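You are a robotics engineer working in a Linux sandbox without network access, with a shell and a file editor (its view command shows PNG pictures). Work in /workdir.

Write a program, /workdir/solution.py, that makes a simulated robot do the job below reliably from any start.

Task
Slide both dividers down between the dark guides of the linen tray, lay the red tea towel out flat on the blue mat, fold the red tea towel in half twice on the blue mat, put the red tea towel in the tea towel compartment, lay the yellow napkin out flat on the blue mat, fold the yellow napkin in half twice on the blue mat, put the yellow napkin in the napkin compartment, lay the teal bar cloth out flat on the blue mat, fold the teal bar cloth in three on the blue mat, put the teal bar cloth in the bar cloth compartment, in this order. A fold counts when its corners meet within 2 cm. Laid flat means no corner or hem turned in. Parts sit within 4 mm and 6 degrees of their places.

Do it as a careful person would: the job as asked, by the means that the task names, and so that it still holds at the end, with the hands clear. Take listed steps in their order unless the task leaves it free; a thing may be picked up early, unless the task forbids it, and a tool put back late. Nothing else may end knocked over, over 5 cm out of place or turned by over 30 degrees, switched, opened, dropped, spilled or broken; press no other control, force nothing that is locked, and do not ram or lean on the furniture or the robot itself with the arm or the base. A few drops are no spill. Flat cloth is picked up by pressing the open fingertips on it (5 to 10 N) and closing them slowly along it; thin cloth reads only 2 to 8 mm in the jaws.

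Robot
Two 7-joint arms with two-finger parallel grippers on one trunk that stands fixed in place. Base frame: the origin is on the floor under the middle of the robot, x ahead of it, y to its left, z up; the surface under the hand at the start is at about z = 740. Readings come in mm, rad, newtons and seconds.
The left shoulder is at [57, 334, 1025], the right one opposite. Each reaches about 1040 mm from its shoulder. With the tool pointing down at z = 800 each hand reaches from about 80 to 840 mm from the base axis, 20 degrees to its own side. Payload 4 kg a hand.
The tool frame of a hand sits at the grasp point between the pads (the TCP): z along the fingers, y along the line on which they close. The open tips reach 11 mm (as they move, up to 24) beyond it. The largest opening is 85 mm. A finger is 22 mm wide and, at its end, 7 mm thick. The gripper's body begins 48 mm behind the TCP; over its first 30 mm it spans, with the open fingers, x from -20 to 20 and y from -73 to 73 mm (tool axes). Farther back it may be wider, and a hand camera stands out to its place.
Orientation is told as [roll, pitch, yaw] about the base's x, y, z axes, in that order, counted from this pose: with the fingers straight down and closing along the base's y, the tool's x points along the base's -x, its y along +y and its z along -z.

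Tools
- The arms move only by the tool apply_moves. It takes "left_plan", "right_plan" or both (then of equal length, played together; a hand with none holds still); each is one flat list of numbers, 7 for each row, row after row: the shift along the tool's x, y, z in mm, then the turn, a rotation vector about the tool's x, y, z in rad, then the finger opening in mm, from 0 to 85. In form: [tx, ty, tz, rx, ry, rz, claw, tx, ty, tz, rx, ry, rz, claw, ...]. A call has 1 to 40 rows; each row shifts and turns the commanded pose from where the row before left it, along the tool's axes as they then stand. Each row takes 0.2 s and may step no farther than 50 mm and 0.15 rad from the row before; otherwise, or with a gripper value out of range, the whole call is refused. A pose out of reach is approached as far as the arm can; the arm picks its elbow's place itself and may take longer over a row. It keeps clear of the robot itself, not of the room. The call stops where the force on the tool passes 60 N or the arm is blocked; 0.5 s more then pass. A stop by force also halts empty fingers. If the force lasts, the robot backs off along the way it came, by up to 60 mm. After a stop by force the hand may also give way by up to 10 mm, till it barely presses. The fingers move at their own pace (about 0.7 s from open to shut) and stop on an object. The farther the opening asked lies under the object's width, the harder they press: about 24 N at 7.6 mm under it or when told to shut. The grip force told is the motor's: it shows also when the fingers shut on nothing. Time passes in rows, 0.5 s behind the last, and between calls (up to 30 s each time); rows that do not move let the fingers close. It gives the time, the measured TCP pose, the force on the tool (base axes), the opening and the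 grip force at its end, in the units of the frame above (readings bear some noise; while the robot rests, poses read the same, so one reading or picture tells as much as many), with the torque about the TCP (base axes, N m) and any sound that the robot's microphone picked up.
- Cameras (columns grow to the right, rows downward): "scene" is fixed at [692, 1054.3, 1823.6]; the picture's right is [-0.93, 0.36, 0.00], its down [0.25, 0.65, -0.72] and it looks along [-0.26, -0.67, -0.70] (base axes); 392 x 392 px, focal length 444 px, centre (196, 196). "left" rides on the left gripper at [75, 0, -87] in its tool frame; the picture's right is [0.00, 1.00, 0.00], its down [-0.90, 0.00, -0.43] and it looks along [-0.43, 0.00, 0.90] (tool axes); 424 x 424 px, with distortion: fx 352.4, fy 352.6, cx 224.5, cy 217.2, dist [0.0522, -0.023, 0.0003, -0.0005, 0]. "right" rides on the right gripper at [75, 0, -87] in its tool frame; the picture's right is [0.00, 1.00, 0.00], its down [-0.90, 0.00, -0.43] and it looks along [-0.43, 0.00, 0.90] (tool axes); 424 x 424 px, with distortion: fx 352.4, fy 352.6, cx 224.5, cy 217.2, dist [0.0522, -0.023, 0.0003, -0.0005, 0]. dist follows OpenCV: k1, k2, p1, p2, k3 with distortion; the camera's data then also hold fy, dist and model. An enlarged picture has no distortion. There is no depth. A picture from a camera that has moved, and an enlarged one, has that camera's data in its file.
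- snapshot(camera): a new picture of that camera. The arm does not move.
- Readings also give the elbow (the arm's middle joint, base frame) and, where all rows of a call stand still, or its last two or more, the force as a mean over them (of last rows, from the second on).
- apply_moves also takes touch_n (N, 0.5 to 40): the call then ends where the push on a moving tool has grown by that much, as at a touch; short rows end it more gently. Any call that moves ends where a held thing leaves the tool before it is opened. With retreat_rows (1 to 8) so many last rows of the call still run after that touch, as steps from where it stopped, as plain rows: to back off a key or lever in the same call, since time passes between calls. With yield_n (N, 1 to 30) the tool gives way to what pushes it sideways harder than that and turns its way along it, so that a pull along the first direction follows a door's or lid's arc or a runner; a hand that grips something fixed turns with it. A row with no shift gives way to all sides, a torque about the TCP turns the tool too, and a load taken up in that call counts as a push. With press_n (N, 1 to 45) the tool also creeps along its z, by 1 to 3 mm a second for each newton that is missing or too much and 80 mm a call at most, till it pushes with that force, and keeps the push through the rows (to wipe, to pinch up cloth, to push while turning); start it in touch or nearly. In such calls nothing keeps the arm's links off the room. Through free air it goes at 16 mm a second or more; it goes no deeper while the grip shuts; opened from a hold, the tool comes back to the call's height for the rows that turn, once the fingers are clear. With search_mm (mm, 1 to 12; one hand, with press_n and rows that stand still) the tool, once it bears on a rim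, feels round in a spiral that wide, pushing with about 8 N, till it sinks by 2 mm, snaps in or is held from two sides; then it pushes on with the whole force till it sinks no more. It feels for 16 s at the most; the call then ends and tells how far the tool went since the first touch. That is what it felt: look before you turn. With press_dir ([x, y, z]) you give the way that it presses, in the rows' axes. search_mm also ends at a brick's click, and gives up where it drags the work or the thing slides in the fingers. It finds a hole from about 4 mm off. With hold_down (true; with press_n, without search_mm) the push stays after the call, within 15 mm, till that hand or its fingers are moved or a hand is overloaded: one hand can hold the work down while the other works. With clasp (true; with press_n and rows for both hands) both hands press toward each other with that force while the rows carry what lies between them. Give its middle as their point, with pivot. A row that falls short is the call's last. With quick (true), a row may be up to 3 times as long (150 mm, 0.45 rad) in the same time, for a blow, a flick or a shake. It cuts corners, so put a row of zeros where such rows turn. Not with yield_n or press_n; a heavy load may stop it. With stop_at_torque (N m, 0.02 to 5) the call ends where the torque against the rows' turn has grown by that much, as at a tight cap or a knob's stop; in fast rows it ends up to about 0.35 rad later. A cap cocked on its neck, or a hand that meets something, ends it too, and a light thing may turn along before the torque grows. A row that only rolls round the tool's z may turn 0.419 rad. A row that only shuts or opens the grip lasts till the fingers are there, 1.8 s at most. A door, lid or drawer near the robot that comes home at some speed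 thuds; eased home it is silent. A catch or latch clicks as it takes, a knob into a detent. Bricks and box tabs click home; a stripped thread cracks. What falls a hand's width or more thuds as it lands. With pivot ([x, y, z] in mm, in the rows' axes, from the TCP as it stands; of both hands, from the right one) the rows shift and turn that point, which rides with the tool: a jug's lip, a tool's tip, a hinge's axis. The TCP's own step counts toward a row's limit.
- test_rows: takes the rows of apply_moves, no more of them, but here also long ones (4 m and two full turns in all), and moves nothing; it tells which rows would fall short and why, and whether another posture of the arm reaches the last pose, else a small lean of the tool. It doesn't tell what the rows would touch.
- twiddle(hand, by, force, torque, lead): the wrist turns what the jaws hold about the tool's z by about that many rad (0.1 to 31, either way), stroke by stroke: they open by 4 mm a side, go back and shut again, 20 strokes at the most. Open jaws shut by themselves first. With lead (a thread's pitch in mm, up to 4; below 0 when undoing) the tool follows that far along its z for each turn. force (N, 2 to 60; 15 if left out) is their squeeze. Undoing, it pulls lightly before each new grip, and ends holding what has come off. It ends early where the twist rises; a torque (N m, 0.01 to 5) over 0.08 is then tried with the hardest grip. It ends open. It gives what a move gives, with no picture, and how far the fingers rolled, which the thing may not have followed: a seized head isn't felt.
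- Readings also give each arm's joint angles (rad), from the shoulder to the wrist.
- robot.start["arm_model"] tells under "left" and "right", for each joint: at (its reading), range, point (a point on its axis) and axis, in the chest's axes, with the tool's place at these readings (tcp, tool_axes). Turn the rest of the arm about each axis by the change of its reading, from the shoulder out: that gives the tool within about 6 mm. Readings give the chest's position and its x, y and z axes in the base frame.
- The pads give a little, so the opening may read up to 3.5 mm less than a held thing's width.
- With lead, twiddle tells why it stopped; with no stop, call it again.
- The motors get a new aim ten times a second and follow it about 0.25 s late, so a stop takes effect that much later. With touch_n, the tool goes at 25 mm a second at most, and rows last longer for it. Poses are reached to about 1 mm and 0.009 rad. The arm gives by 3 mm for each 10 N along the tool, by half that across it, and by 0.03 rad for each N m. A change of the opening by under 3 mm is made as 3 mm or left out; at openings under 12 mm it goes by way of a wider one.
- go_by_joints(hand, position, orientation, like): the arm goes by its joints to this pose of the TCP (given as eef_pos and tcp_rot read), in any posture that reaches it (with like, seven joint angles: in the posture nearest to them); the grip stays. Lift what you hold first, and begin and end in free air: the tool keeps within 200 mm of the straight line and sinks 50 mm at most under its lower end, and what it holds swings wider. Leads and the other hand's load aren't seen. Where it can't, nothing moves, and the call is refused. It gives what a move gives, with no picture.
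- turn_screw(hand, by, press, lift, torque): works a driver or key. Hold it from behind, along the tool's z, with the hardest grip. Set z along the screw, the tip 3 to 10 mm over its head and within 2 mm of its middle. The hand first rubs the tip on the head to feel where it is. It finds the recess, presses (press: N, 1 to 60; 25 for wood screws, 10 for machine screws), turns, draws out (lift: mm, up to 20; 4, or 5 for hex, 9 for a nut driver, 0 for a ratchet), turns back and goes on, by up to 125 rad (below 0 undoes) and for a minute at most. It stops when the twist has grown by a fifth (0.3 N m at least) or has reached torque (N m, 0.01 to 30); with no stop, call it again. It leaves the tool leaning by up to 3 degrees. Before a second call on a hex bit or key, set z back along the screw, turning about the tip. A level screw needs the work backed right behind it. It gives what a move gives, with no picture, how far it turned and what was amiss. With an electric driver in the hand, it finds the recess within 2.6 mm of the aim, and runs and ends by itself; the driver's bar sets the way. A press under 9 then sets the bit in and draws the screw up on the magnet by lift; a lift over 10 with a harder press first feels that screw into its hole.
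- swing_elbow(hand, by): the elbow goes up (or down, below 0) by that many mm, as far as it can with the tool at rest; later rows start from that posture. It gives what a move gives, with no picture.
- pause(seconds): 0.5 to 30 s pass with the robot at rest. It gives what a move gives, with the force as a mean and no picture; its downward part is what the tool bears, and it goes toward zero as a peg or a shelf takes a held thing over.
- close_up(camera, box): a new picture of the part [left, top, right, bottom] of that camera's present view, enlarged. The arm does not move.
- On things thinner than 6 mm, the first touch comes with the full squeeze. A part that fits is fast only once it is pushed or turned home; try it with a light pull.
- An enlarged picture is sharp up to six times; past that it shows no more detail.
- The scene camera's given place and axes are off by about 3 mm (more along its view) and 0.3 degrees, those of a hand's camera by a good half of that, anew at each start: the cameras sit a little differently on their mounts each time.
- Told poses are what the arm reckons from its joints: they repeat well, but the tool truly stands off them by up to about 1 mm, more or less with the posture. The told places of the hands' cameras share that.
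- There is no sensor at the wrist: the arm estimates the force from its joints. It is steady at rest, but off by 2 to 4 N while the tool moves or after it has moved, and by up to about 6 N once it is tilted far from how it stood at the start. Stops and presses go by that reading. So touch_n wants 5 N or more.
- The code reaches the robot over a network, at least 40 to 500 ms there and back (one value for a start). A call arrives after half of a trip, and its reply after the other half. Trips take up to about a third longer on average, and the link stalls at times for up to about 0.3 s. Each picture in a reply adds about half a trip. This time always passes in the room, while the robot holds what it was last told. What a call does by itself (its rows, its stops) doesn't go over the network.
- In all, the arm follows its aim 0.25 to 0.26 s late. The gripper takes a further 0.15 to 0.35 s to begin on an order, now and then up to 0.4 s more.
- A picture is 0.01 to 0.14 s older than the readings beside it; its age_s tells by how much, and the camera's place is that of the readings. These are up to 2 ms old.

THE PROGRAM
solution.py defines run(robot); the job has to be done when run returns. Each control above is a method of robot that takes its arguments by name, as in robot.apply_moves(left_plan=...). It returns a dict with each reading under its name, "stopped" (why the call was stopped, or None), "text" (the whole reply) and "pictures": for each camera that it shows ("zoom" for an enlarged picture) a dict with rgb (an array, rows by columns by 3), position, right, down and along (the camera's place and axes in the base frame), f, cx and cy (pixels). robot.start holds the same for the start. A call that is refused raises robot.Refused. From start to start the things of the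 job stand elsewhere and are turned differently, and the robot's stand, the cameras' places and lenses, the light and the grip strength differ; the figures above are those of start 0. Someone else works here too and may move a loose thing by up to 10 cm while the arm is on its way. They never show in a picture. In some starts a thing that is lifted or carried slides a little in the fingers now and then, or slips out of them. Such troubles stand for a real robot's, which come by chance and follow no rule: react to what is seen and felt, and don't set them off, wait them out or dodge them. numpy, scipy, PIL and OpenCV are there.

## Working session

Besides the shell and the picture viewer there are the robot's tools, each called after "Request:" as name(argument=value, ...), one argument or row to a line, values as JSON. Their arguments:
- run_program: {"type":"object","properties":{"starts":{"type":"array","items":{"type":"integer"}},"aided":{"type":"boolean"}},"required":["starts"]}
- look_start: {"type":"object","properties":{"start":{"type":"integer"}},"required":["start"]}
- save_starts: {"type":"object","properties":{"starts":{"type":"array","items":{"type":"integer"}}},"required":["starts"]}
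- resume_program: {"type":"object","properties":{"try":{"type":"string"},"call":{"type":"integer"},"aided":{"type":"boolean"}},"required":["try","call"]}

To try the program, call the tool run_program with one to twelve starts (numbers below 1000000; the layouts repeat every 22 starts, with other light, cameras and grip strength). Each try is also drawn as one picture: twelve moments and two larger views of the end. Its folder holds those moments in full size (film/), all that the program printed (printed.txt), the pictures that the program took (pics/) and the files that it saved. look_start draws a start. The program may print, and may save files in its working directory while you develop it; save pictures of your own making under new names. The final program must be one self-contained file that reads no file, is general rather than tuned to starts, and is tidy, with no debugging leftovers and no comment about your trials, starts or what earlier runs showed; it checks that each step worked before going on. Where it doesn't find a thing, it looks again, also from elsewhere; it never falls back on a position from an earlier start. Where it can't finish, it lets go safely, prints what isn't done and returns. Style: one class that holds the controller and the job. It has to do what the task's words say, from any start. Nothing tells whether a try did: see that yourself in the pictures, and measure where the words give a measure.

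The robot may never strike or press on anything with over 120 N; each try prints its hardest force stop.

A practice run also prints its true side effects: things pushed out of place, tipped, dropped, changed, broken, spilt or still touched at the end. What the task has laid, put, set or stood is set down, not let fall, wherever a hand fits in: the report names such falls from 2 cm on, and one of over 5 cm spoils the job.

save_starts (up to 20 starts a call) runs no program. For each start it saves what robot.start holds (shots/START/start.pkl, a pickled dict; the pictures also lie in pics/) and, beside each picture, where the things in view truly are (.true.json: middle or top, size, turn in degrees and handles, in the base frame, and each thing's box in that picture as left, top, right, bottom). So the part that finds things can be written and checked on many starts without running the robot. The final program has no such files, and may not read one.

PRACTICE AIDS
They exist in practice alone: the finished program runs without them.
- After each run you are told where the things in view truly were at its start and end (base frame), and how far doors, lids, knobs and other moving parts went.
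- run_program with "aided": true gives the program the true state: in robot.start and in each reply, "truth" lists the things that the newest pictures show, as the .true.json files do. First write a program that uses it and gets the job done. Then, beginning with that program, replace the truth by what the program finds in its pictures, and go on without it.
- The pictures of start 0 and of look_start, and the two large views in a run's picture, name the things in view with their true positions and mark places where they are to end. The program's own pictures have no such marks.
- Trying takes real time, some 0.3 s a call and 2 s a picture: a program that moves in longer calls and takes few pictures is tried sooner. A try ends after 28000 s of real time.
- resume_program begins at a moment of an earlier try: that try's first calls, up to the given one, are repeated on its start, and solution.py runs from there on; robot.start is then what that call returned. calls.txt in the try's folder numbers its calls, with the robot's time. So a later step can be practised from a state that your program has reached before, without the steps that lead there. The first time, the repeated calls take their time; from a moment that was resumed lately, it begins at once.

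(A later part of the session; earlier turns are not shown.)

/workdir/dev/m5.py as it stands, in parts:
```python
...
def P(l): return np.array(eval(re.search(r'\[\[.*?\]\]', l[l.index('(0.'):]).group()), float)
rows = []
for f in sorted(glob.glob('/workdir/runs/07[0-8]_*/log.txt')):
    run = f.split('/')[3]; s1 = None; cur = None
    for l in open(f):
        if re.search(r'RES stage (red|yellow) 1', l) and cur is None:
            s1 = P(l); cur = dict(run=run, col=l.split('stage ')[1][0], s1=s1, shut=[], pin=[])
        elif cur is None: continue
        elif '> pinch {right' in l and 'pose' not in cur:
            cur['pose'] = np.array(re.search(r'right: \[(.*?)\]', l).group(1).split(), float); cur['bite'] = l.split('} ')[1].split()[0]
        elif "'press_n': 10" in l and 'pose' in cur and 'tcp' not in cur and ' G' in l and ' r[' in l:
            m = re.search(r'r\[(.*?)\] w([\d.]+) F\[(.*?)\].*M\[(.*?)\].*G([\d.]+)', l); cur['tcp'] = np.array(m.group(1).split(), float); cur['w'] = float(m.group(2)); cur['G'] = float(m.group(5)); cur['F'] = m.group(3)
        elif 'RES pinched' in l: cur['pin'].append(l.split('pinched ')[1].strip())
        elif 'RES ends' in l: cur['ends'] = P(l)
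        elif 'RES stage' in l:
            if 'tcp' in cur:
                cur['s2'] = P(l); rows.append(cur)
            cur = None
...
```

```bash
cd /workdir; dev/sum2.sh 079 191 192 193 194 195 196 197 198 199 200 201 202 | grep -v "^[0-9]* red:" | grep -v '^$' | cut -c1-230; sed -i "s/07\[0-8\]_/079_/" dev/m5.py; python3 dev/m5.py | cut -c1-200; sed -n 60,70p runs/079_start199/calls.txt | cut -c1-300; grep -n -B6 -A3 -i "force on\|passes 60\|stopped" runs/079_start196/log.txt | grep -v touch | cut -c1-260 | head -30
```

```text
=== 191
  [27/65] air giveup 
  [37/84] air giveup 
  [47/100] air giveup 
  [57/116] air giveup 
  [67/132] air giveup 
146 yellow: 
  [77/148] air p[2.00] hangl tip! tr=275 layT 
     [149/306] S0 0.98 [0.11,0.54,0.31,0.35] pairs [271. 271. 275. 273.] spread 392.0 p[2.00,2.00] 
     [161/329] S1 0.5 [14.44,0.56,0.69,11.85][0.50,0.42,0.75] pairs [4. 4. 9. 9.] spread 279.0 p[9.50] held2.0 
     [186/375] S2 0.26 [9.41,0.41,16.55][0.89,0.41,0.64] pairs [5. 5. 5. 7.] spread 15.0 MEET mat est 16.9 spread 15.0 p[2.70] held2.7 PUT [0.29, 0.78, -1.88] spread 29.0 PUT [0.51, 0.93, -1.12] spread 29.0 MEET tray est 20.3 spre
  [224/442] air p[4.80] hangr tip? MISS tip? MISS tip? MISS tip? giveup 
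     [423/756] Snone 0.2 [24.00,2.51,2.19,14.66] pairs [18. 53. 18. 28.] spread 71.0 RES time up giveup
=== 192
49 yellow: 
  [22/52] air p[3.20] hangl tip! tr=275 layT 
     [94/210] Snone 0.83 [5.27,1.00,0.53,3.74] pairs [216. 216. 214. 214.] spread 342.0 
  [94/210] air p[1.60] hangl tip! tr=275 layT 
     [148/344] S0 0.98 [0.55,0.49,0.48,0.55] pairs [274. 268. 268. 272.] spread 386.0 p[2.00,2.00] 
     [160/367] S1 0.49 [14.54,0.37,0.34,11.76][0.36,0.28,0.27] pairs [5. 5. 5. 5.] spread 277.0 p[2.00] held2.0 
     [185/413] S2 0.26 [9.48,0.33,16.58][0.74,0.33,0.61] pairs [5. 4. 3. 3.] spread 10.0 MEET mat est 8.0 spread 10.0 p[9.60] held2.8 PUT [0.15, 0.15, -1.44] spread 13.0 PUT [0.22, 0.32, -1.38] spread 13.0 MEET tray est 12.8 sprea
  [223/478] air giveup 
  [233/496] air giveup 
  [243/514] air giveup 
  [253/531] air giveup 
  [263/548] air giveup
=== 193
  [22/52] air giveup 
  [32/71] air giveup 
  [42/89] air giveup 
  [52/107] air giveup 
  [62/123] air giveup 
137 yellow: 
  [72/140] air p[2.40] hangl tip! tr=275 layT 
     [135/279] S0 0.98 [0.50,0.55,0.57,0.62] pairs [272. 271. 268. 268.] spread 388.0 p[1.90,1.90] 
     [147/305] S1 0.49 [14.62,0.63,0.76,11.68][0.26,0.47,0.59] pairs [6. 3. 3. 6.] spread 276.0 p[5.20] held1.9 
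     [172/348] S2 0.26 [9.79,0.59,16.56][0.12,0.59,0.62] pairs [2. 3. 2. 8.] spread 12.0 MEET mat est 13.6 spread 12.0 p[5.20] held2.9 PUT [0.81, 0.30, -1.44] spread 25.0 PUT [0.78, 0.28, -1.25] spread 25.0 MEET tray est 38.7 spre
  [210/414] air p[9.20] hangr tip! tr=275 layT 
     [268/562] S0 0.97 [0.40,0.58,0.67,0.77] pairs [272. 268. 268. 271.] spread 388.0 p[1.90,1.90] 
     [280/585] S1 0.49 [14.49,0.35,0.35,11.54][0.43,0.26,0.31] pairs [ 5.  5. 10. 10.] spread 275.0 p[1.90] held1.9 
     [305/628] S2 0.26 [9.47,0.72,15.89][0.75,0.72,1.30] pairs [10. 10.  9.  9.] spread 18.0 MEET mat est 18.0 spread 18.0 p[2.90] held2.9 PUT [0.08, 0.09, -1.69] spread 14.0 PUT [0.04, 0.20, -1.50] spread 14.0 MEET tray est 14.4 
=== 194
  [22/50] air giveup 
  [32/69] air giveup 
  [42/84] air giveup 
  [52/100] air giveup 
  [62/116] air giveup 
130 yellow: 
  [72/132] air p[2.40] hangl tip? MISS tip! tr=275 layT 
     [175/325] S0 0.98 [0.62,0.68,0.49,0.74] pairs [266. 266. 271. 275.] spread 391.0 p[2.40,2.40] 
     [187/348] S1 0.5 [14.35,0.40,0.47,11.50][0.62,0.30,0.50] pairs [2. 9. 9. 2.] spread 278.0 p[2.40] held2.0 
     [212/389] S2 0.27 [9.56,0.95,16.22][0.57,0.95,0.97] pairs [ 2.  2. 20.  4.] spread 26.0 MEET mat est 25.4 spread 26.0 
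  [215/392] air p[9.60] hangl tip! tr=275 layT 
     [265/516] S0 0.99 [0.31,0.54,0.61,0.47] pairs [275. 271. 266. 266.] spread 386.0 p[2.00,2.40] 
     [277/542] S1 0.5 [14.49,0.54,0.70,11.57][0.43,0.40,0.38] pairs [7. 1. 1. 7.] spread 275.0 p[2.00] held2.0 
     [302/582] S2 0.26 [9.63,0.19,16.64][0.44,0.19,0.55] pairs [7. 1. 1. 6.] spread 11.0 MEET mat est 12.5 spread 11.0 p[10.00] held4.0 PUT [0.13, 0.18, -0.75] spread 32.0 PUT [0.09, 0.35, 0.00] spread 32.0 MEET tray est 27.8 spre
  [340/647] air p[2.00] hangr tip! tr=275 layT 
     [398/781] S0 0.98 [0.59,0.63,0.54,0.76] pairs [264. 264. 272. 273.] spread 386.0 p[2.00,2.40] 
     [410/807] S1 0.5 [14.43,0.53,0.64,11.72][0.51,0.39,0.50] pairs [9. 8. 8. 9.] spread 277.0 p[2.40] held2.0 
     [435/850] S2 0.27 [9.51,0.73,16.03][0.68,0.73,1.16] pairs [11.  7.  7. 11.] spread 30.0 MEET mat est 21.3 spread 30.0 RES time up giveup
=== 195
  [22/47] air giveup 
  [32/63] air giveup 
  [42/76] air giveup 
  [52/92] air giveup 
  [62/107] air giveup 
119 yellow: 
  [72/120] air p[4.50] hangl tip? tip! tr LEFT=275 layT 
     [186/334] S0 0.98 [0.51,0.46,0.35,0.37] pairs [268. 268. 273. 273.] spread 386.0 p[1.90,1.90] 
     [198/356] S1 0.5 [14.47,0.35,0.41,11.43][0.45,0.26,0.64] pairs [5. 4. 4. 5.] spread 277.0 p[2.40] held1.9 
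     [223/396] Snone 0.27 [9.41,1.92,15.24][0.88,1.92,1.94] pairs [ 6.  9. 36.  6.] spread 42.0 
  [223/396] air p[4.00] hangl tip! tr LEFT=275 layT 
     [292/547] S0 0.98 [0.60,0.67,0.37,0.50] pairs [267. 271. 273. 267.] spread 387.0 p[1.90,1.90] 
     [304/574] S1 0.51 [14.44,0.44,0.54,11.38][0.50,0.33,0.59] pairs [4. 4. 3. 3.] spread 276.0 p[1.60] held1.9 
     [329/618] S2 0.26 [9.55,0.21,16.69][0.60,0.21,0.50] pairs [3. 1. 1. 2.] spread 5.0 MEET mat est 6.5 spread 5.0 p[9.60] held2.9 PUT [0.09, 0.10, -1.88] spread 12.0 PUT [0.09, 0.13, -2.00] spread 12.0 MEET tray est 11.8 spread 
=== 196
  [22/47] air giveup 
  [32/64] air giveup 
  [42/78] air giveup 
  [52/92] air giveup 
  [62/107] air giveup 
118 yellow: 
  [72/119] air p[2.40] hangl tip! tr=275 layT 
     [139/268] S0 0.96 [0.55,0.65,0.42,0.59] pairs [264. 268. 268. 264.] spread 389.0 p[2.40,2.00] 
     [152/294] S1 0.5 [14.42,1.14,1.39,11.65][0.53,0.85,0.87] pairs [12. 12. 11. 11.] spread 279.0 p[2.40] held2.0 
     [177/335] S2 0.27 [9.40,0.37,15.91][0.89,0.37,1.28] pairs [13. 13. 13. 15.] spread 28.0 MEET mat est 19.6 spread 28.0 
  [180/338] air p[2.70] hangl tip! tr=275 layT 
     [239/468] S0 0.98 [0.01,0.39,0.36,0.14] pairs [270. 272. 272. 270.] spread 389.0 p[2.00,2.00] 
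     [251/492] S1 0.5 [14.44,0.37,0.55,11.68][0.50,0.28,0.76] pairs [4. 4. 8. 8.] spread 275.0 p[2.40] held2.0 
     [276/534] S2 0.26 [9.43,0.63,15.98][0.84,0.63,1.20] pairs [2. 2. 7. 5.] spread 10.0 MEET mat est 13.0 spread 10.0 p[6.00] held2.7 PUT [0.26, 0.37, -2.56] spread 16.0 PUT [0.36, 0.24, -2.56] spread 16.0 MEET tray est 17.6 spre
=== 197
  [27/57] air giveup 
  [37/73] air giveup 
  [47/88] air giveup 
  [57/102] air giveup 
  [67/116] air giveup 
129 yellow: 
  [77/130] air p[2.50] hangl tip! tr=275 layT 
     [127/254] Snone 0.98 [1.01,0.51,0.64,0.64] pairs [271. 263. 263. 272.] spread 386.0 
  [127/254] air p[1.50] hangl tip! tr=275 layT 
     [207/425] S0 0.99 [0.54,0.49,0.37,0.38] pairs [269. 271. 271. 269.] spread 386.0 p[2.10,2.10] 
     [219/453] S1 0.52 [14.61,0.38,0.49,11.66][0.26,0.28,0.26] pairs [3. 3. 3. 3.] spread 272.0 p[1.50] held2.1 
     [244/495] S2 0.27 [9.45,0.29,16.60][0.81,0.29,0.59] pairs [11.  4.  4.  4.] spread 16.0 MEET mat est 16.5 spread 16.0 p[4.00] held2.9 PUT [0.14, 0.24, -2.19] spread 13.0 PUT [0.01, 0.28, -2.31] spread 13.0 MEET tray est 14.2 
=== 198
55 yellow: 
  [22/60] air p[2.70] hangl tip! tr=275 layT 
     [98/243] S0 0.97 [0.56,0.82,0.36,0.70] pairs [268. 268. 273. 276.] spread 391.0 p[2.00,2.00] 
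     [110/274] S1 0.52 [14.37,0.33,0.42,11.50][0.59,0.24,0.52] pairs [2. 7. 7. 2.] spread 277.0 p[2.00] held2.0 
     [135/325] S2 0.27 [9.43,1.36,16.10][0.84,1.36,1.09] pairs [ 4.  7. 23.  4.] spread 27.0 MEET mat est 29.5 spread 27.0 
  [138/330] air p[3.20] hangl tip! tr=275 layT 
     [212/529] S0 0.99 [0.39,0.72,0.37,0.52] pairs [266. 275. 274. 266.] spread 389.0 p[2.00,2.00] 
     [224/558] S1 0.49 [14.87,0.76,0.52,12.07][0.09,0.57,0.27] pairs [ 4.  4. 11. 11.] spread 277.0 p[2.00] held2.0 
     [249/610] S2 0.26 [9.56,0.44,16.57][0.59,0.44,0.61] pairs [4. 4. 6. 4.] spread 11.0 MEET mat est 14.1 spread 11.0 p[2.40] held3.2 PUT [0.29, 0.22, -1.75] spread 15.0 PUT [0.40, 0.27, -1.12] spread 15.0 MEET tray est 17.1 spre
  [287/686] air giveup 
  [297/707] air giveup 
  [307/726] air giveup 
=== 199
  [22/49] air giveup 
  [32/67] air giveup 
  [42/81] air giveup 
  [52/96] air giveup 
  [62/111] air giveup 
125 yellow: 
  [72/126] air p[1.50] hangl tip! tr=275 layT 
     [134/261] S0 0.98 [0.13,0.48,0.37,0.37] pairs [269. 269. 276. 273.] spread 390.0 p[2.10,2.10] 
     [146/286] S1 0.53 [14.35,0.21,0.29,11.51][0.62,0.15,0.25] pairs [5. 4. 4. 5.] spread 276.0 p[2.50] held2.1 
     [171/328] S2 0.26 [9.45,0.20,16.45][0.81,0.20,0.73] pairs [6. 2. 1. 1.] spread 7.0 MEET mat est 6.6 spread 7.0 p[4.40] held2.9 PUT [0.03, 0.09, -1.81] spread 12.0 PUT [0.22, 0.18, -1.69] spread 12.0 MEET tray est 10.1 spread 
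=== 200
  [24/53] air giveup 
  [34/72] air giveup 
  [44/88] air giveup 
  [56/108] air giveup 
  [68/126] air giveup 
140 yellow: 
  [78/141] air p[3.00] hangl tip? tip! tr=275 layT 
     [198/385] S0 0.95 [0.81,0.69,0.50,0.69] pairs [267. 271. 266. 266.] spread 385.0 p[1.90,1.90] 
     [211/412] S1 0.51 [14.37,0.77,0.98,11.56][0.60,0.58,0.89] pairs [10. 10.  8.  8.] spread 280.0 p[2.30] held1.9 
     [236/456] S2 0.26 [9.74,0.45,16.32][0.22,0.45,0.87] pairs [3. 3. 7. 7.] spread 14.0 MEET mat est 15.5 spread 14.0 p[6.50] held2.7 PUT [0.10, 0.13, -1.94] spread 14.0 PUT [0.03, 0.38, -1.25] spread 14.0 MEET tray est 15.0 spre
=== 201
  [27/61] air giveup 
  [37/80] air giveup 
  [47/96] air giveup 
  [57/111] air giveup 
  [67/127] air giveup 
141 yellow: 
  [77/142] air p[2.40] hangl tip! tr=275 layT 
     [130/270] S0 0.97 [0.36,0.90,0.49,0.67] pairs [267. 267. 274. 274.] spread 391.0 p[1.90,1.90] 
     [143/296] S1 0.5 [14.24,0.58,0.72,11.83][0.78,0.43,1.23] pairs [9. 8. 8. 9.] spread 282.0 p[2.40] held1.9 
     [168/340] Snone 0.27 [8.92,1.18,15.50][1.86,1.18,1.69] pairs [12. 12. 18. 12.] spread 28.0 
  [168/340] air p[2.40] hangl tip! MISS tip! tr tr tip! tr=275 layF tip? giveup 
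     [373/734] Snone 0.3 [20.85,2.57,3.82,12.74] pairs [22. 94. 31. 22.] spread 124.0 
  [373/734] air p[1.90] hangl tip! tr=275 layT 
     [429/870] S0 0.98 [0.25,0.59,0.72,0.37] pairs [273. 263. 263. 274.] spread 385.0 p[1.90,1.90] 
     [442/896] S1 0.49 [14.45,0.66,0.84,11.61][0.48,0.49,0.60] pairs [10. 10.  4.  4.] spread 276.0 p[1.90] held1.9 
     [467/940] S2 0.26 [9.55,0.70,16.28][0.60,0.70,0.91] pairs [10. 10.  3.  3.] spread 16.0 MEET mat est 18.6 spread 16.0 p[3.20] held2.7 PUT [0.26, 0.45, -0.25] spread 19.0 PUT [0.05, 0.82, 0.75] spread 19.0 MEET tray est 15.8 s
=== 202
  [22/51] air giveup 
  [32/68] air giveup 
  [42/84] air giveup 
  [52/100] air giveup 
  [62/115] air giveup 
128 yellow: 
  [72/130] air p[2.40] hangl tip! tr=275 layT 
     [125/262] S0 0.98 [0.58,0.81,0.29,0.64] pairs [264. 264. 272. 274.] spread 387.0 p[2.00,2.00] 
     [137/287] S1 0.49 [14.50,0.35,0.39,11.62][0.42,0.26,0.48] pairs [5. 7. 7. 5.] spread 278.0 p[1.60] held2.0 
     [162/330] S2 0.27 [9.45,0.64,16.42][0.81,0.64,0.77] pairs [7. 4. 8. 4.] spread 14.0 MEET mat est 19.3 spread 14.0 p[3.60] held2.8 PUT [0.03, 0.45, -1.56] spread 17.0 PUT [0.30, 0.71, -0.88] spread 17.0 MEET tray est 21.0 spre
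  [206/402] air p[6.00] hangr tip? tip! tr=275 layT 
     [328/643] S0 0.98 [0.42,0.73,0.91,0.33] pairs [269. 263. 263. 266.] spread 384.0 p[2.00,2.00] 
     [340/666] S1 0.5 [14.39,1.09,1.21,11.40][0.57,0.81,0.95] pairs [23. 23.  6.  6.] spread 274.0 p[2.00] held2.0 
     [365/708] S2 0.26 [9.58,0.63,16.48][0.55,0.63,0.71] pairs [4. 5. 5. 4.] spread 12.0 MEET mat est 10.6 spread 12.0 p[3.20] held2.8 PUT [0.24, 0.12, -1.75] spread 24.0 PUT [0.07, 0.41, -1.00] spread 24.0 MEET tray est 22.0 spre
079 197 y bite 47 w 1.5 ['[1.50]'] G 44.9 inner from hems 91 94 from end 68 z 767.0 F  4.9  0.2 10.4 | s2 16  -2, -3  -3,  2  -4, 13
079 202 y bite 47 w 2.0 ['[2.00]'] G 30.9 inner from hems 95 78 from end 71 z 769.0 F -0.1 -0.8 12.5 | s2 12  -7, -5  -5,  1  -9, -8
079 193 y bite 47 w 2.4 ['[1.90]'] G 5.4 inner from hems 93 95 from end 65 z 768.0 F  1.3  1.6 10.  | s2 18  -9, -1 -16, -8 -18,  4
079 195 y bite 47 w 2.4 ['[2.40]'] G 8.6 inner from hems 95 97 from end 69 z 768.0 F  0.5 -1.1 10.7 | s2 42  -5,  4  25,-26 -10, -3
079 198 y bite 47 w 2.4 ['[2.00]'] G 9.4 inner from hems 94 96 from end 70 z 768.0 F -0.3  0.2 11.1 | s2 27  -1,  4  12,-20  -7, -1
079 201 y bite 47 w 2.4 ['[2.40]'] G 4.7 inner from hems 93 95 from end 67 z 769.0 F  4.1  2.3 11.4 | s2 28  -7, 10  -3,-18 -17,  3
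079 196 y bite 47 w 2.7 ['[2.40]'] G 5.5 inner from hems 88 94 from end 67 z 769.0 F  1.3 -0.8 10.9 | s2 9  -2,  0  -8, -4  -4,  5
079 198 y bite 47 w 2.7 ['[2.00]'] G 39.8 inner from hems 83 90 from end 72 z 768.0 F  0.8 -0.4 10.1 | s2 11   0, -4  -4, -9  -4,  2
079 201 y bite 47 w 2.7 ['[1.90]'] G 6.8 inner from hems 89 95 from end 68 z 769.0 F  6.4  0.9 12.5 | s2 16   3,  1  -3,-10  -9,  5
079 194 y bite 47 w 2.8 ['[2.40]'] G 3.9 inner from hems 90 94 from end 68 z 768.0 F -0.1 -0.8 14.  | s2 25  -1,  6  11,-17  -1,  2
079 202 y bite 47 w 2.8 ['[1.60]'] G 5.9 inner from hems 92 94 from end 68 z 768.0 F  2.3  0.9 12.2 | s2 14  -4,  6  -5, -6  -8,  8
079 200 y bite 47 w 3.0 ['[2.30]'] G 8.6 inner from hems 90 96 from end 67 z 768.0 F  2.   0.9 11.6 | s2 14   0, -7  -8,  1 -10,  3
079 192 y bite 47 w 3.2 ['[2.00]'] G 11.5 inner from hems 93 96 from end 69 z 768.0 F  2.3 -0.8  9.6 | s2 9   0, -5  -4,  4  -1,  4
079 199 y bite 47 w 3.6 ['[2.50]'] G 19.4 inner from hems 94 97 from end 68 z 768.0 F  4.4 -1.8 11.4 | s2 7  -2, -1  -3, -2  -4,  5
079 196 y bite 47 w 4.1 ['[2.40]'] G 12.7 inner from hems 89 94 from end 66 z 768.0 F  2.1 -0.5 10.4 | s2 27 -10,  8 -21,  2 -19, 20
079 194 y bite 47 w 5.6 ['[2.00]'] G 13.6 inner from hems 92 93 from end 66 z 768.0 F  3.4 -0.2  9.4 | s2 11  -3, -6   7, -1   6,  0
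079 195 y bite 47 w 6.4 ['[1.60]'] G 13.6 inner from hems 94 95 from end 70 z 768.0 F  2.  -0.4 10.2 | s2 5  -1, -2  -2, -2  -1,  3
079 194 y bite 47 w 6.8 ['[2.40]'] G 16.3 inner from hems 96 89 from end 67 z 768.0 F  3.  -2.1 10.8 | s2 29   1,  7 -13, 16 -13, 27
079 193 y bite 47 w 7.9 ['[5.20]'] G 42.9 inner from hems 91 95 from end 70 z 768.0 F  3.7  0.  11.6 | s2 11  -2,  2  -1, -2  -7,  8
079 191 y bite 47 w 9.5 ['[9.50]'] G 34.4 inner from hems 88 92 from end 68 z 768.0 F  6.3 -3.   9.8 | s2 14  -2,  5  -3, -4  -7, 10
60 108.5 s snapshot
61 110.6 s apply_moves
62 110.7 s snapshot
63 111.6 s apply_moves
64 112.8 s apply_moves
65 113.8 s apply_moves
66 118.3 s apply_moves
67 119.7 s apply_moves
68 121.7 s apply_moves
69 125.0 s apply_moves
70 125.1 s snapshot
172-[129   251  750]     . apply 7  l[ 400  189 1058] w1.5 F[ 1.  -7.2 -1. ] j[-0.6  0.4 -0.2  2.  -1.   1.4 -0.7] r[ 399  -71 1049] w1.5 F[0.6 7.6 0.3] j[-0.9  1.4 -1.6  2.2  0.1  0.4  1.3]
173-[129   251  750] > stretch 270.00
174-[129   251  750] < stretch [ -0.04 -13.1 ]
175-[129   251  750] RES taut 200.47
176-[130   255  765]     . apply 17  l[ 245  172 1052] w1.5 F[ 2.9 -0.1  2. ] j[-0.1  0.3 -0.2  1.9 -0.5  1.7 -1.8] r[ 236  -65 1042] w1.5 F[-0.3  1.9  0.1] j[-1.   1.2 -1.6  2.4 -0.3  0.4  0.8]
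177-[130   255  765] > stretch 270.00
179-[131   256  769] < stretch [0.2  8.28]
180-[131   256  769] RES taut 211.51
181-[132   261  787]     . apply 22  l[552 179 776] w1.5 F[1.3 1.5 2.8] j[-0.   1.3 -0.1  0.8 -0.4  1.7 -1.7] r[527 -66 774] w1.5 F[-2.6  1.2 -3.6] j[-0.6  1.5 -1.2  2.2 -0.5 -0.6  0.4]
--
336-[227   448 1632]     . apply 17  l[440  88 938] w1.5 F[0.8 0.6 2.9] j[ 0.   0.8  0.3  2.1 -1.4  1.5 -0.3]
337-[227   448 1632] slid 1.5 65
338-[227   448 1632] < trace_hem 275.00
339-[227   448 1632] > lay_out left yellow 0.17
340-[228   451 1649]     . apply 13  l[ 401  184 1067] w1.5 F[-0.3  0.1  0.1] j[ 0.3  0.1  0.5  1.9 -0.7  1.4 -1.1] r[ 400  -74 1050] w1.5 F[-1.4  4.1 -0.4] j[-0.4  0.6 -0.3  2.2 -1.3  1.3  2.7]
341-[228   451 1649] > stretch 270.00
343-[229   452 1655] < stretch [-0.23 -0.72]
344-[229   452 1655] RES taut 218.71
345-[230   455 1673]     . apply 13  l[ 244  179 1053] w1.5 F[1.6 0.  2.7] j[ 0.3  0.3  0.4  1.9 -0.5  1.8 -1.6] r[ 235  -72 1041] w1.5 F[-1.5  1.6  0.3] j[-0.3  0.5 -0.2  2.4 -1.1  1.4  1.9]
346-[230   455 1673] > stretch 270.00
348-[231   456 1679] < stretch [1.38 2.03]
349-[231   456 1679] RES taut 219.67
350-[232   461 1703]     . apply 18  l[554 184 777] w1.5 F[0.2 0.3 1.9] j[ 0.1  1.3  0.3  0.8 -0.7  1.8 -1.6] r[534 -72 773] w1.5 F[-0.2  1.5 -0.9] j[-0.   1.  -0.1  1.9 -1.5  0.9  1.2]
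--
456-[285   550 2019] RES shut [7.10]
457-[286   550 2025]     . apply 2  l[467   4 807] w6.0 F[-0.1  2.4 -0.5] j[ 1.1  0.9  0.9  1.8 -1.3  1.  -1.2]
458-[286   550 2025] RES pinched [6.00]
459-[286   550 2025] < pinch True
460-[287   552 2033]     . apply 6  r[540 -39 784] w56.4 F[-0.2 -0.7  0.9] j[-0.2  1.1 -0.4  1.6 -1.   0.9  0.9]
461-[288   554 2041]     . apply 7  r[475 -49 784] w55.9 F[11.2  1.8 -2.2] j[-0.3  1.1 -0.4  1.9 -1.1  0.7  1.1]
```

```bash
cd /workdir; grep -n -i -B3 -A2 "60 N\|force on the\|backed" runs/079_start196/log.txt | cut -c1-330 | head -14; grep -n "hook" dev/p3_tray.py dev/p2_core.py dev/p1_head.py; cat dev/p3_tray.py
```

```text
175-[129   251  750] RES taut 200.47
176-[130   255  765]     . apply 17  l[ 245  172 1052] w1.5 F[ 2.9 -0.1  2. ] j[-0.1  0.3 -0.2  1.9 -0.5  1.7 -1.8] r[ 236  -65 1042] w1.5 F[-0.3  1.9  0.1] j[-1.   1.2 -1.6  2.4 -0.3  0.4  0.8]
177-[130   255  765] > stretch 270.00
178:[131   256  769]     . apply 7 {'touch_n': 5} l[ 245  179 1052] w1.5 F[ 1.1 -1.1  1.1] j[-0.1  0.3 -0.2  1.9 -0.5  1.7 -1.7] r[ 236  -72 1042] w1.5 F[-1.1  2.8 -0.7] j[-1.   1.2 -1.6  2.4 -0.3  0.4  0.8] M[-0.19 -0.12  0.21] R[-850. -312.] G34.8 M[ 0.01  0.13 -0.39] R[-1346.   569.] G35.1 stopped in row 4 (left hand): the fo
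179-[131   256  769] < stretch [0.2  8.28]
180-[131   256  769] RES taut 211.51
--
339-[227   448 1632] > lay_out left yellow 0.17
340-[228   451 1649]     . apply 13  l[ 401  184 1067] w1.5 F[-0.3  0.1  0.1] j[ 0.3  0.1  0.5  1.9 -0.7  1.4 -1.1] r[ 400  -74 1050] w1.5 F[-1.4  4.1 -0.4] j[-0.4  0.6 -0.3  2.2 -1.3  1.3  2.7]
341-[228   451 1649] > stretch 270.00
342:[229   452 1655]     . apply 6 {'touch_n': 5} l[ 401  188 1066] w1.5 F[-0.1 -1.4  0.4] j[ 0.3  0.1  0.5  1.9 -0.7  1.4 -1.1] r[ 400  -77 1050] w1.5 F[-0.5  4.9 -0.8] j[-0.4  0.6 -0.3  2.2 -1.3  1.4  2.7] M[-0.23  0.03 -0.03] R[  -1. -667.] G35.4 M[-0.03  0.18 -0.25] R[  -7. 1447.] G35.3 stopped in row 3 (left hand): the forc
343-[229   452 1655] < stretch [-0.23 -0.72]
344-[229   452 1655] RES taut 218.71
345-[230   455 1673]     . apply 13  l[ 244  179 1053] w1.5 F[1.6 0.  2.7] j[ 0.3  0.3  0.4  1.9 -0.5  1.8 -1.6] r[ 235  -72 1041] w1.5 F[-1.5  1.6  0.3] j[-0.3  0.5 -0.2  2.4 -1.1  1.4  1.9]
dev/p3_tray.py:137:        self.hook("loose", worth, box)

    # ------------------------------------------------------------------ the tray and its dividers

    def tray_patch(self, pic, places):
        """The tray's patch on a grid of places, without narrow things beside it (None without it), and the grid's seen part."""
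        patch, seen = patch_of(pic, "bamboo", places, self.level + 46)
        if patch is None:
            return None, seen
        step = places[1, 0, 0] - places[0, 0, 0]
        core = patch & (distance_to(~patch & seen) * step > 66)
        near = distance_to(core) * step < 96
        return (patch & near if (patch & near).sum() * step ** 2 > 35000 else None), seen & (near | ~patch)

    def tray_in_scene(self):
        """The tray's box as the scene camera shows it."""
        pic, places = self.picture("scene"), grid(self.tray[:2], 400, 2.0)
        patch, seen = self.tray_patch(pic, places)
        views = [view_of(pic, np.zeros_like(seen) if patch is None else patch, seen, places, self.level + 46)]
        boxes = [fit_box(views, self.tray, TRAY, [0, 1, 3], scales) for scales in ((3,), (40, 12, 4))]
        return max(boxes, key=lambda box: (np.abs(off_box(views, box, TRAY)) < 5).sum())

    def tray_has_moved(self):
        corners = box_corners(self.tray_in_scene(), TRAY)
        return all(np.abs(corners - box_corners(box, TRAY)).max() > 22 for box in (self.tray, self.tray_as_shown))

    def in_tray(self, along, height):
        return self.tray[:3] + [*along * heading(self.tray[3]), height - TRAY[2] / 2]

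    def tray_at(self, middle):
        """The tray's box from a close look at a place, or None; its dark guides tell which way round it stands."""
        for _ in range(3):
            places, views, pics, covered = grid(middle, 420), [], [], []
            for shift, yaw in ((-40, -OUTWARD), (40, np.pi - OUTWARD)):
                self.travel(eased({"right": pose_at(middle + [0, shift], self.level + 400, yaw)})[0], 85)
                pics.append(self.picture("right"))
                patch, seen = self.tray_patch(pics[-1], places)
                if patch is None:
                    return None
                views.append(view_of(pics[-1], patch, seen, places, self.level + 46))
                covered.append(places[patch])
            centre, size, turn = cv2.minAreaRect(np.vstack(covered).astype(np.float32))
            tray = np.array([*centre, self.level + 22, np.radians(turn + 90 * (size[0] < size[1])), 0, 0])
            tray = fit_box(views, tray, TRAY, [0, 1, 3], (15, 4))
            if np.linalg.norm(tray[:2] - middle) < 50 and (np.abs(off_box(views, tray, TRAY)) < 3).mean() > 0.6:
                posts = np.array([[slot + a, b] for slot in SLOTS for a in (-7, 7) for b in (-136, 136)]) @ box_axes(tray)[:2, :2].T
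                light = [np.median([sample(pic, (tray[:2] + way * posts)[None], tray[2])[0][0, :, 2] for pic in pics]) for way in (1, -1)]
                return tray + [0, 0, 0, np.pi * (light[0] > light[1]), 0, 0]
            middle = tray[:2]
        return None

    def find_tray(self):
        for middle in self.sightings(lambda pic, places: self.tray_patch(pic, places)[0]):
            self.tray = self.tray_at(middle)
            if self.tray is not None:
                self.tray_as_shown = self.tray_in_scene()
                return
        raise RuntimeError("the linen tray is not to be seen")

    def strips_in(self, pic, places):
        """The long patches of bamboo outside the tray on a grid of places, and the grid's seen part."""
        tint, seen = sample(pic, places, self.level + 24)
        step = places[1, 0, 0] - places[0, 0, 0]
        off_tray = off_box([(pic["position"], self.level + 24, places.reshape(-1, 2))], self.tray, TRAY).reshape(seen.shape)
        seen &= off_tray > 4 + 4 * step
        yellow = colour_masks(tint, "yellow")[1] & seen & (tint[..., 2] > np.log(60))
        seen &= distance_to(ndimage.binary_opening(yellow)) * step > 30
        bamboo = colour_masks(tint, "bamboo")[0]
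        shaded = self.on_mat(places, -20) & (tint[..., 1] < 0.02) & (distance_to(bamboo) * step < 18)
        labels = ndimage.label((bamboo | shaded) & seen, np.ones((3, 3)))[0]
        long = [k + 1 for k, spans in enumerate(ndimage.find_objects(labels)) if max(s.stop - s.start for s in spans) * step > 60]
        return np.where(np.isin(labels, long), labels, 0), seen

    def dividers_in(self, pics, middle):
        """The boxes of the dividers that the pictures show."""
        places, views, guesses, found = grid(middle, 280, 0.8), [], [], []
        for pic in pics:
            labels, seen = self.strips_in(pic, places)
            views.append(view_of(pic, labels > 0, seen, places, self.level + 24))
            for label in np.unique(labels)[1:]:
                centre, size, turn = cv2.minAreaRect(places[labels == label].astype(np.float32))
                yaw = np.radians(turn + 90 * (size[0] < size[1]))
                if max(size) > 200:
                    guesses += [np.array([*centre + across * normal(heading(yaw)), self.level + z, yaw, 0, roll])
                                for across in np.arange(-(min(size) // 16), min(size) // 16 + 1) * 8
                                for z, roll in ((22, 0), (21, np.pi / 2), (3, np.pi / 2), (16, 1), (16, -1))]

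        def worth(box, leeway):
            off = off_box(views, box, DIVIDER)
            return (np.abs(off) < leeway).sum() - 2 * (off < -2 * leeway).sum()

        while guesses and len(found) < 2:
            guesses.sort(key=lambda box: -worth(box, 4))
            box = max((fit_box(views, box, DIVIDER, list(range(6)), (6, 1.5)) for box in guesses[:6]), key=lambda box: worth(box, 1.5))
            if worth(box, 1.5) < 60 * len(pics):
                break
            if abs(wrapped(box[5], np.pi)) < 0.2 and abs(box[4]) < 0.05:
                upright = np.r_[box[:2], self.level + (20 if self.on_mat(box[:2]) else 24), box[3], 0, 0]
                box = fit_box(views, upright, DIVIDER, [0, 1, 3], (2,))
            slid = box + np.arange(-16, 16.1, 0.5)[:, None] * np.r_[box_axes(box)[:, 0], 0, 0, 0]
            worths = np.array([worth(box, 2) for box in slid])
            box = np.average(slid, 0, np.exp((worths - worths.max()) / 4))
            found.append(box)
            views = without(views, off_box(views, box, DIVIDER) < 3)
        return found

    def divider_in_tray(self, filled):
        """The box of a divider that lies loose in the tray, in a list that is empty without one."""
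        pics = []
        for shift in (-130, 0, 130):
            self.travel(eased({"right": pose_at(self.tray[:2] + [shift, 20], self.level + 330, -OUTWARD)})[0], 85)
            pics.append(self.picture("right"))
        along = np.r_[heading(self.tray[3]), 0]
        for pic, slot in itertools.product(pics, filled):
            seated = box_corners(np.r_[self.in_tray(slot, 28), self.tray[3] + np.pi / 2, 0, 0], DIVIDER + [0, 5, 4])
            cv2.fillConvexPoly(pic["clear"], cv2.convexHull(np.round(project(pic, seated)).astype(np.int32)), 0)

        def contrast(box, shifts):
            """How clearly a box's long edges show, for each shift along the tray."""
            corners, total = box_corners(box, DIVIDER), 0
            edges = corners[:4, None] + np.linspace(0.1, 0.9, 17)[:, None] * (corners[4:] - corners[:4])[:, None]
            points = edges[edges[:, 8, 2].argsort()] + shifts[:, None, None, None] * along
            for pic in pics:
                tints, seen = zip(*[sample(pic, points[..., :2].reshape(-1, 17, 2) + way * along[:2], points[..., 2].reshape(-1, 17)) for way in (1.3, -1.3)])
                steps = np.sort((tints[0] - tints[1])[..., 2] * np.all(seen, 0))
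                clear = np.tanh(np.maximum(steps[:, 5], -steps[:, -6]).clip(0) / 0.05).reshape(-1, 4)
                total = total + clear[:, 2:].sum(1) + clear[np.arange(len(shifts)), np.linalg.norm(points[:, :2, 8] - pic["position"], axis=2).argmin(1)]
            return total

        shifts, found = np.arange(-205, 205, 1.5), []
        for (height, pitch, roll), turn in itertools.product(LIES, np.arange(-0.3, 0.31, 0.015)):
            box = np.r_[self.in_tray(0, height), self.tray[3] + np.pi / 2 + turn, pitch, roll]
            clearance = np.ptp(box_corners(box, DIVIDER) @ along) / 2 + 2
            fits = np.all([np.abs(shifts - slot) > clearance for slot in filled], 0) | (height > TRAY[2])
            worths = contrast(box, shifts) * fits
            found.append((worths.max(), box + np.r_[shifts[worths.argmax()] * along, 0, 0, 0]))
        worth, box = max(found, key=lambda option: option[0])
        self.hook("loose", worth, box)
        return [box] * bool(worth > 3.2)

    def find_dividers(self, near):
        """The dividers that are not in the tray, sought first at a place if one is given."""
        def spotted(pic, places):
            labels = self.strips_in(pic, places)[0] * (np.linalg.norm(places - self.mat, axis=2) < 560)
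            labels *= places[..., 0] > self.mat[0] - MAT_SIZE[0] / 2
            return main_part(labels, labels > 0) if labels.any() else None

        for middle in itertools.chain([] if near is None else [near], self.sightings(spotted)):
            for _ in range(2):
                pics = []
                for shift in (-110, 30):
                    self.travel(self.view_poses(HANDS, middle + [shift, 0], 110, 290), 85)
                    pics += [self.picture(hand) for hand in HANDS]
                found = self.dividers_in(pics, middle)
                if not found:
                    break
                if np.linalg.norm(found[0][:2] - middle) < 90:
                    return found
                middle = found[0][:2]
        return []

    @staticmethod
    def lie_of(box):
        """Whether a divider stands on its edge, and its axis that points up."""
        axes = box_axes(box)
        standing = bool(abs(axes[2, 2]) > 0.8)
        up = axes[:, 2 if standing else 1]
        return standing, up * np.sign(up[2])

    @staticmethod
    def holding(hold, centre, yaw, tilt=0.0):
        """The pose of a hand that holds a divider on edge, off its middle and leaning along it."""
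        offset, lean = hold
        return pose_at(centre[:2] + offset * heading(yaw), centre[2] + 2 - offset * tilt, yaw, (lean + tilt) * heading(yaw))

    def plan_hold(self, hand, box, goal, across):
        """How a hand can take a divider from its box to a goal: (cost, hold, pose that takes it, yaw at the goal), or None."""
        standing, up = self.lie_of(box)
        options = sorted((abs(offset) / 130 + abs(lean) + 12 * tip, (offset, lean), tip)
                         for offset, lean, tip in itertools.product((0, 40, -40, 80, -80), (0, 0.2, -0.2, 0.4, -0.4), (0, 0.06, 0.12, 0.2)))
        turns = itertools.product(yaws_across(hand, box[:2], normal(heading(box[3]))), yaws_across(hand, goal[:2], across))
        for (cost, hold, tip), (yaw, later) in itertools.product(options, [turn for turn in turns if np.ptp(turn) < 2]):
            side = normal(heading(yaw))
            tip *= np.sign(side @ (SHOULDER[hand] - box[:3])[:2])
            take = shifted(self.holding(hold, box[:3] - 9 * (not standing) * up, yaw, up[:2] @ heading(yaw)),
                           [*22 * tip * side * standing, 0, 0, *side * (tip + np.arcsin(side @ up[:2]) * (not standing))])
            poses = [shifted(pose, [0, 0, z]) for pose in (take, self.holding(hold, goal, later)) for z in (0, 75)]
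            if all(faults({hand: pose}).max() < 6 and wrist_room(hand, pose) > 0.25 for pose in poses):
                return cost, hold, take, later
        return None

    def take_divider(self, hand, box, pose):
        """Grip a divider and draw it up.  True if the hand has it."""
        standing = self.lie_of(box)[0]
        opening, width = (26, DIVIDER[1]) if standing else (56, DIVIDER[2])
        if not self.travel(eased({hand: shifted(pose, [0, 0, 110]), OTHER[hand]: self.rest_pose(OTHER[hand])})[0], opening):
            return False
        pic, places = self.picture(hand), grid(box[:2], 150, 0.8)
        labels, seen = self.strips_in(pic, places)
        outlined = (np.abs(off_box([view_of(pic, labels > 0, seen, places, self.level + 24)], box, DIVIDER)) < 3).sum()
        if outlined < 50 and depth_in(footprint(self.tray, TRAY), box[:2]) < 0:
            return False
        self.move({hand: shifted(pose, [0, 0, 30])})
        if not self.move({hand: pose}, step=6, touch_n=7):
            if self.pose(hand)[2] > pose[2] + 9:
                return False
            self.nudge([hand], [0, 0, 3])
        self.set_fingers([hand], 0)
        if abs(self.width(hand) - width) > 5:
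            self.let_go([hand], opening)
            return False
        return self.move({hand: shifted(pose, [0, 0, 45])}, eased({hand: at_height(pose, self.level + 105)})[0], step=25) and self.holds([hand])

    def bring_divider(self, hand, hold, centre, yaw):
        """Carry the held divider level to a place.  Where the hand has to lean, it goes higher by as much as an end may sag."""
        now, way = self.pose(hand), []
        first = now[:3] - [*hold[0] * heading(now[3]), 0]
        for share in np.linspace(0, 1, 2 + int(abs(yaw - now[3]) / 0.5))[1:]:
            pose = level = self.holding(hold, first + share * (centre - first), now[3] + share * (yaw - now[3]))
            for _ in range(3):
                sag = (DIVIDER[0] / 2 + abs(hold[0])) * np.linalg.norm(pose[4:] - level[4:])
                pose = eased({hand: shifted(level, [0, 0, sag])})[0][hand]
            way.append({hand: pose})
        return self.move(*way)

    def stand_divider(self, hand, hold, spot, yaw):
        """Set the held divider down on its edge.  True if it was brought there."""
        pose = self.holding(hold, spot, yaw)
        brought = self.bring_divider(hand, hold, spot + [0, 0, 85], yaw) and self.move({hand: shifted(pose, [0, 0, 35])})
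        if brought:
            self.move({hand: shifted(pose, [0, 0, -8])}, step=5, touch_n=8)
            self.set_fingers([hand], 0, 0, 0, press_n=5)
        self.let_go([hand], 30)
        return brought

    def turn_on_edge(self, giver, offset, spot):
        """Pass a divider that is held flat to the other hand, which takes it by its faces; gives that hand's hold."""
        taker = OTHER[giver]
        centre, along = spot + [0, 0, 90], np.array([1., 0.])
        yaws = {hand: yaws_across(hand, centre[:2], normal(along))[0] for hand in HANDS}
        grips = {giver: offset * heading(yaws[giver])}
        grips[taker] = grips[giver] - 70 * np.copysign(1, grips[giver] @ along) * along
        ups = {hand: np.array([0, SIDE[hand], 1]) / np.sqrt(2) for hand in HANDS}

        def at(hand, back):
            tips = centre + [*grips[hand], 0] + back * ups[hand]
            return pose_at(tips, tips[2], yaws[hand], (0, SIDE[hand] * np.pi / 4))

        self.set_fingers([taker], 40)
        if not (self.move({giver: at(giver, -5)}) and self.move({taker: at(taker, 150)}, {taker: at(taker, 40)})
                and self.move({taker: at(taker, 2)}, step=6, touch_n=7)):
            return None
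        self.set_fingers([taker], 0)
        if not self.holds([taker]):
            return None
        self.set_fingers([giver], 60)
        self.move({giver: at(giver, 150)}, {giver: self.rest_pose(giver)})
        return grips[taker] @ heading(yaws[taker]), 0.0

    def slide_in(self, hold, seat, yaw):
        """Lower the held divider between its guides, one end first.  True if it is home."""
        def at(shift, height, tilt):
            return {"right": self.holding(hold, seat + [*shift * heading(yaw), height], yaw, tilt)}

        if not (self.bring_divider("right", hold, seat + [0, 0, 85], yaw) and self.move(at(-1.5, 62, 0.07))) or self.tray_has_moved():
            return False
        for first in (-1.5, -5.5):
            self.move(at(first, 39, 0.07), step=5, touch_n=8)
            if self.pose("right")[2] < at(first, 44, 0.07)["right"][2]:
                break
            self.move(at(first, 58, 0.07), at(first - 4, 58, 0.07))
        self.move(at(first, 39, 0.07))
        free = self.force("right")
        for shift in np.arange(first + 1.5, 9, 1.25):
            self.move(at(shift, 39, 0.07))
            if (free - self.force("right"))[:2] @ heading(yaw) > 4:
                break
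        shift = (self.pose("right")[:2] - at(0, 39, 0.07)["right"][:2]) @ heading(yaw) - 2.2
        self.move(at(shift, 39, 0.07), at(shift, 24, 0), at(shift, -8, 0), step=5, touch_n=9)
        if self.holds(["right"]):
            self.set_fingers(["right"], 0, 0, 0, press_n=8)
        if self.holds(["right"]) and self.pose("right")[2] > seat[2] + 12:
            self.nudge(["right"], [0, 0, 60], step=25)
            return False
        self.let_go(["right"], 26)
        if not self.is_seated(seat, yaw):
            return False
        self.tray[:2] += np.clip(shift, -3, 3) * heading(yaw)
        return True

    def is_seated(self, seat, yaw):
        """Feel whether a divider's top edge is level with the rim near both of its ends."""
        self.unwind()
        for way in (1, -1):
            pose = self.holding((90 * way, 0), seat + [0, 0, DIVIDER[2] / 2 - 2], yaw)
            self.travel(eased({"right": shifted(pose, [0, 0, 45])}, 20)[0], 0)
            missed = self.move(eased({"right": shifted(pose, [0, 0, -7])}, 20)[0], step=5, touch_n=8)
            height = self.pose("right")[2] - pose[2]
            self.nudge(["right"], [0, 0, 50])
            if missed or abs(height) > 4.5:
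                return False
        return True

    def fit_divider(self, slot):
        """Bring a divider from wherever it is, and however it lies, between the guides of a slot.

        Each time that it misses them, it is offered a little farther to one side or the other."""
        spot = np.array([self.mat[0], np.clip(-60, self.mat[1] - 90, self.mat[1] + 90), self.level + 20])
        near, lost, drawn, misses = None, False, False, 0
        for attempt in range(12):
            self.unwind()
            if attempt % 4 == 3 or self.tray_has_moved():
                self.find_tray()
            offset, across = (0, -2.2, 2.2, 0, -4.4, 4.4)[misses % 6], heading(self.tray[3])
            seat = self.in_tray(slot + offset, 28)
            loose = lost and self.divider_in_tray(SLOTS[:SLOTS.index(slot)])
            found = loose or self.find_dividers(near)
            if not found:
                near, lost = None, True
                continue
            if len(found) == 2 and not self.obstacles:
                self.obstacles = [footprint(np.r_[(found[0] + found[1])[:3] / 2, found[0][3], 0, 0], np.array([180, 100, 20]))]
            box = min(found, key=lambda box: box[0] + 200 * (not self.lie_of(box)[0]))
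            near, standing = box[:2], self.lie_of(box)[0]
            crowding = max([depth_in(rest, near) + 36 for rest in self.obstacles], default=0)
            drawn = not (standing or drawn) and box[2] < self.level + 7 and crowding > 0
            if drawn:
                aside = normal(heading(box[3]))
                self.slide(HANDS[int(near[1] < 0)], near, heading(box[3]), (crowding + 6) * aside * np.sign(aside @ (near - self.obstacles[0].mean(0))))
                continue
            errands = [("right", seat, 0)] * (standing and not loose) + [("left", spot, 1), ("right", spot, 1.1)]
            plans = [(plan[0] + price, hand, goal, *plan[1:]) for hand, goal, price in errands
                     for plan in [self.plan_hold(hand, box, goal, across)] if plan]
            if not plans:
                raise RuntimeError("a divider is out of reach")
            _, hand, goal, hold, pose, yaw = min(plans, key=lambda plan: plan[0])
            if not self.take_divider(hand, box, pose):
                lost = depth_in(footprint(self.tray, TRAY), near) > -60 and attempt % 3 != 0
                continue
            if not standing:
                hold, hand = self.turn_on_edge(hand, hold[0], spot), OTHER[hand]
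                yaw = yaws_across(hand, spot[:2], across)[0]
                if hold is None:
                    self.give_up_hold(HANDS)
                    near, lost = spot[:2], False
                    continue
            if goal is seat and self.slide_in(hold, seat, yaw):
                self.tray[:2] += offset * across
                return
            misses += goal is seat and self.holds([hand])
            stood = self.holds([hand]) and self.stand_divider(hand, hold, spot, yaw)
            near = (spot if stood else self.pose(hand))[:2]
            lost = not stood and depth_in(footprint(self.tray, TRAY), near) > -100
        raise RuntimeError("the divider is not to be seen, or does not go between its guides")
```

```bash
cd /workdir; grep -n "stopped\|blocked" runs/079_start196/log.txt | grep -v "touch_n" | cut -c1-420; grep -n -A8 "^\[288 " runs/079_start196/log.txt | cut -c1-330 | head -14
```

```text
462:[289   555 2049]     . apply 3  l[460   1 799] w6.0 F[0.4 1.  1.3] j[ 1.1  0.9  0.9  1.8 -1.3  1.  -1.1] stops so far: 1, the hardest at 60 N stopped in row 3 (right hand): the force on the tool passed its limit at 60 N (the readings are from after the stop); the commanded pose is now the measured one
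461:[288   554 2041]     . apply 7  r[475 -49 784] w55.9 F[11.2  1.8 -2.2] j[-0.3  1.1 -0.4  1.9 -1.1  0.7  1.1]
462-[289   555 2049]     . apply 3  l[460   1 799] w6.0 F[0.4 1.  1.3] j[ 1.1  0.9  0.9  1.8 -1.3  1.  -1.1] stops so far: 1, the hardest at 60 N stopped in row 3 (right hand): the force on the tool passed its limit at 60 N (the readings are from after the stop); the commanded pose is now the measured one
463-[290   556 2055]     . apply 4 {'press_n': 5} l[461   0 796] w4.4 F[-1.1  1.7  1.7] j[ 1.1  0.9  0.9  1.8 -1.3  1.  -1.1] M[-0.26  0.04  0.02] R[ -14. -352.] G34.9 stops so far: 1, the hardest at 60 N
464-[291   558 2065]     . apply 7  r[424 -52 784] w56.4 F[-0.8  0.5 -1.4] j[-0.3  1.1 -0.5  2.  -1.2  0.7  1.3] stops so far: 1, the hardest at 60 N
465-[292   561 2077]     . apply 8  r[426 -70 763] w2.7 F[0.1 0.5 1.5] j[-0.3  1.1 -0.5  2.  -1.1  0.7  1.3] stops so far: 1, the hardest at 60 N
466-[293   561 2082]     . apply 1  l[462  -6 790] w4.4 F[-1.6  1.2 -0.8] j[ 1.1  0.9  0.9  1.8 -1.3  1.  -1.1] stops so far: 1, the hardest at 60 N
467-[294   562 2089]     . apply 1  l[461  -5 790] w32.5 F[-2.   1.1 -0.2] j[ 1.1  0.9  0.9  1.8 -1.3  1.  -1.1] stops so far: 1, the hardest at 60 N
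468-[295   565 2101]     . apply 6  l[449 114 930] w32.5 F[-1.8  2.6  0. ] j[ 1.   0.6  1.1  1.9 -1.   1.2 -1.2] stops so far: 1, the hardest at 60 N
469-[295   565 2101] RES held right 2.7 35.0
```

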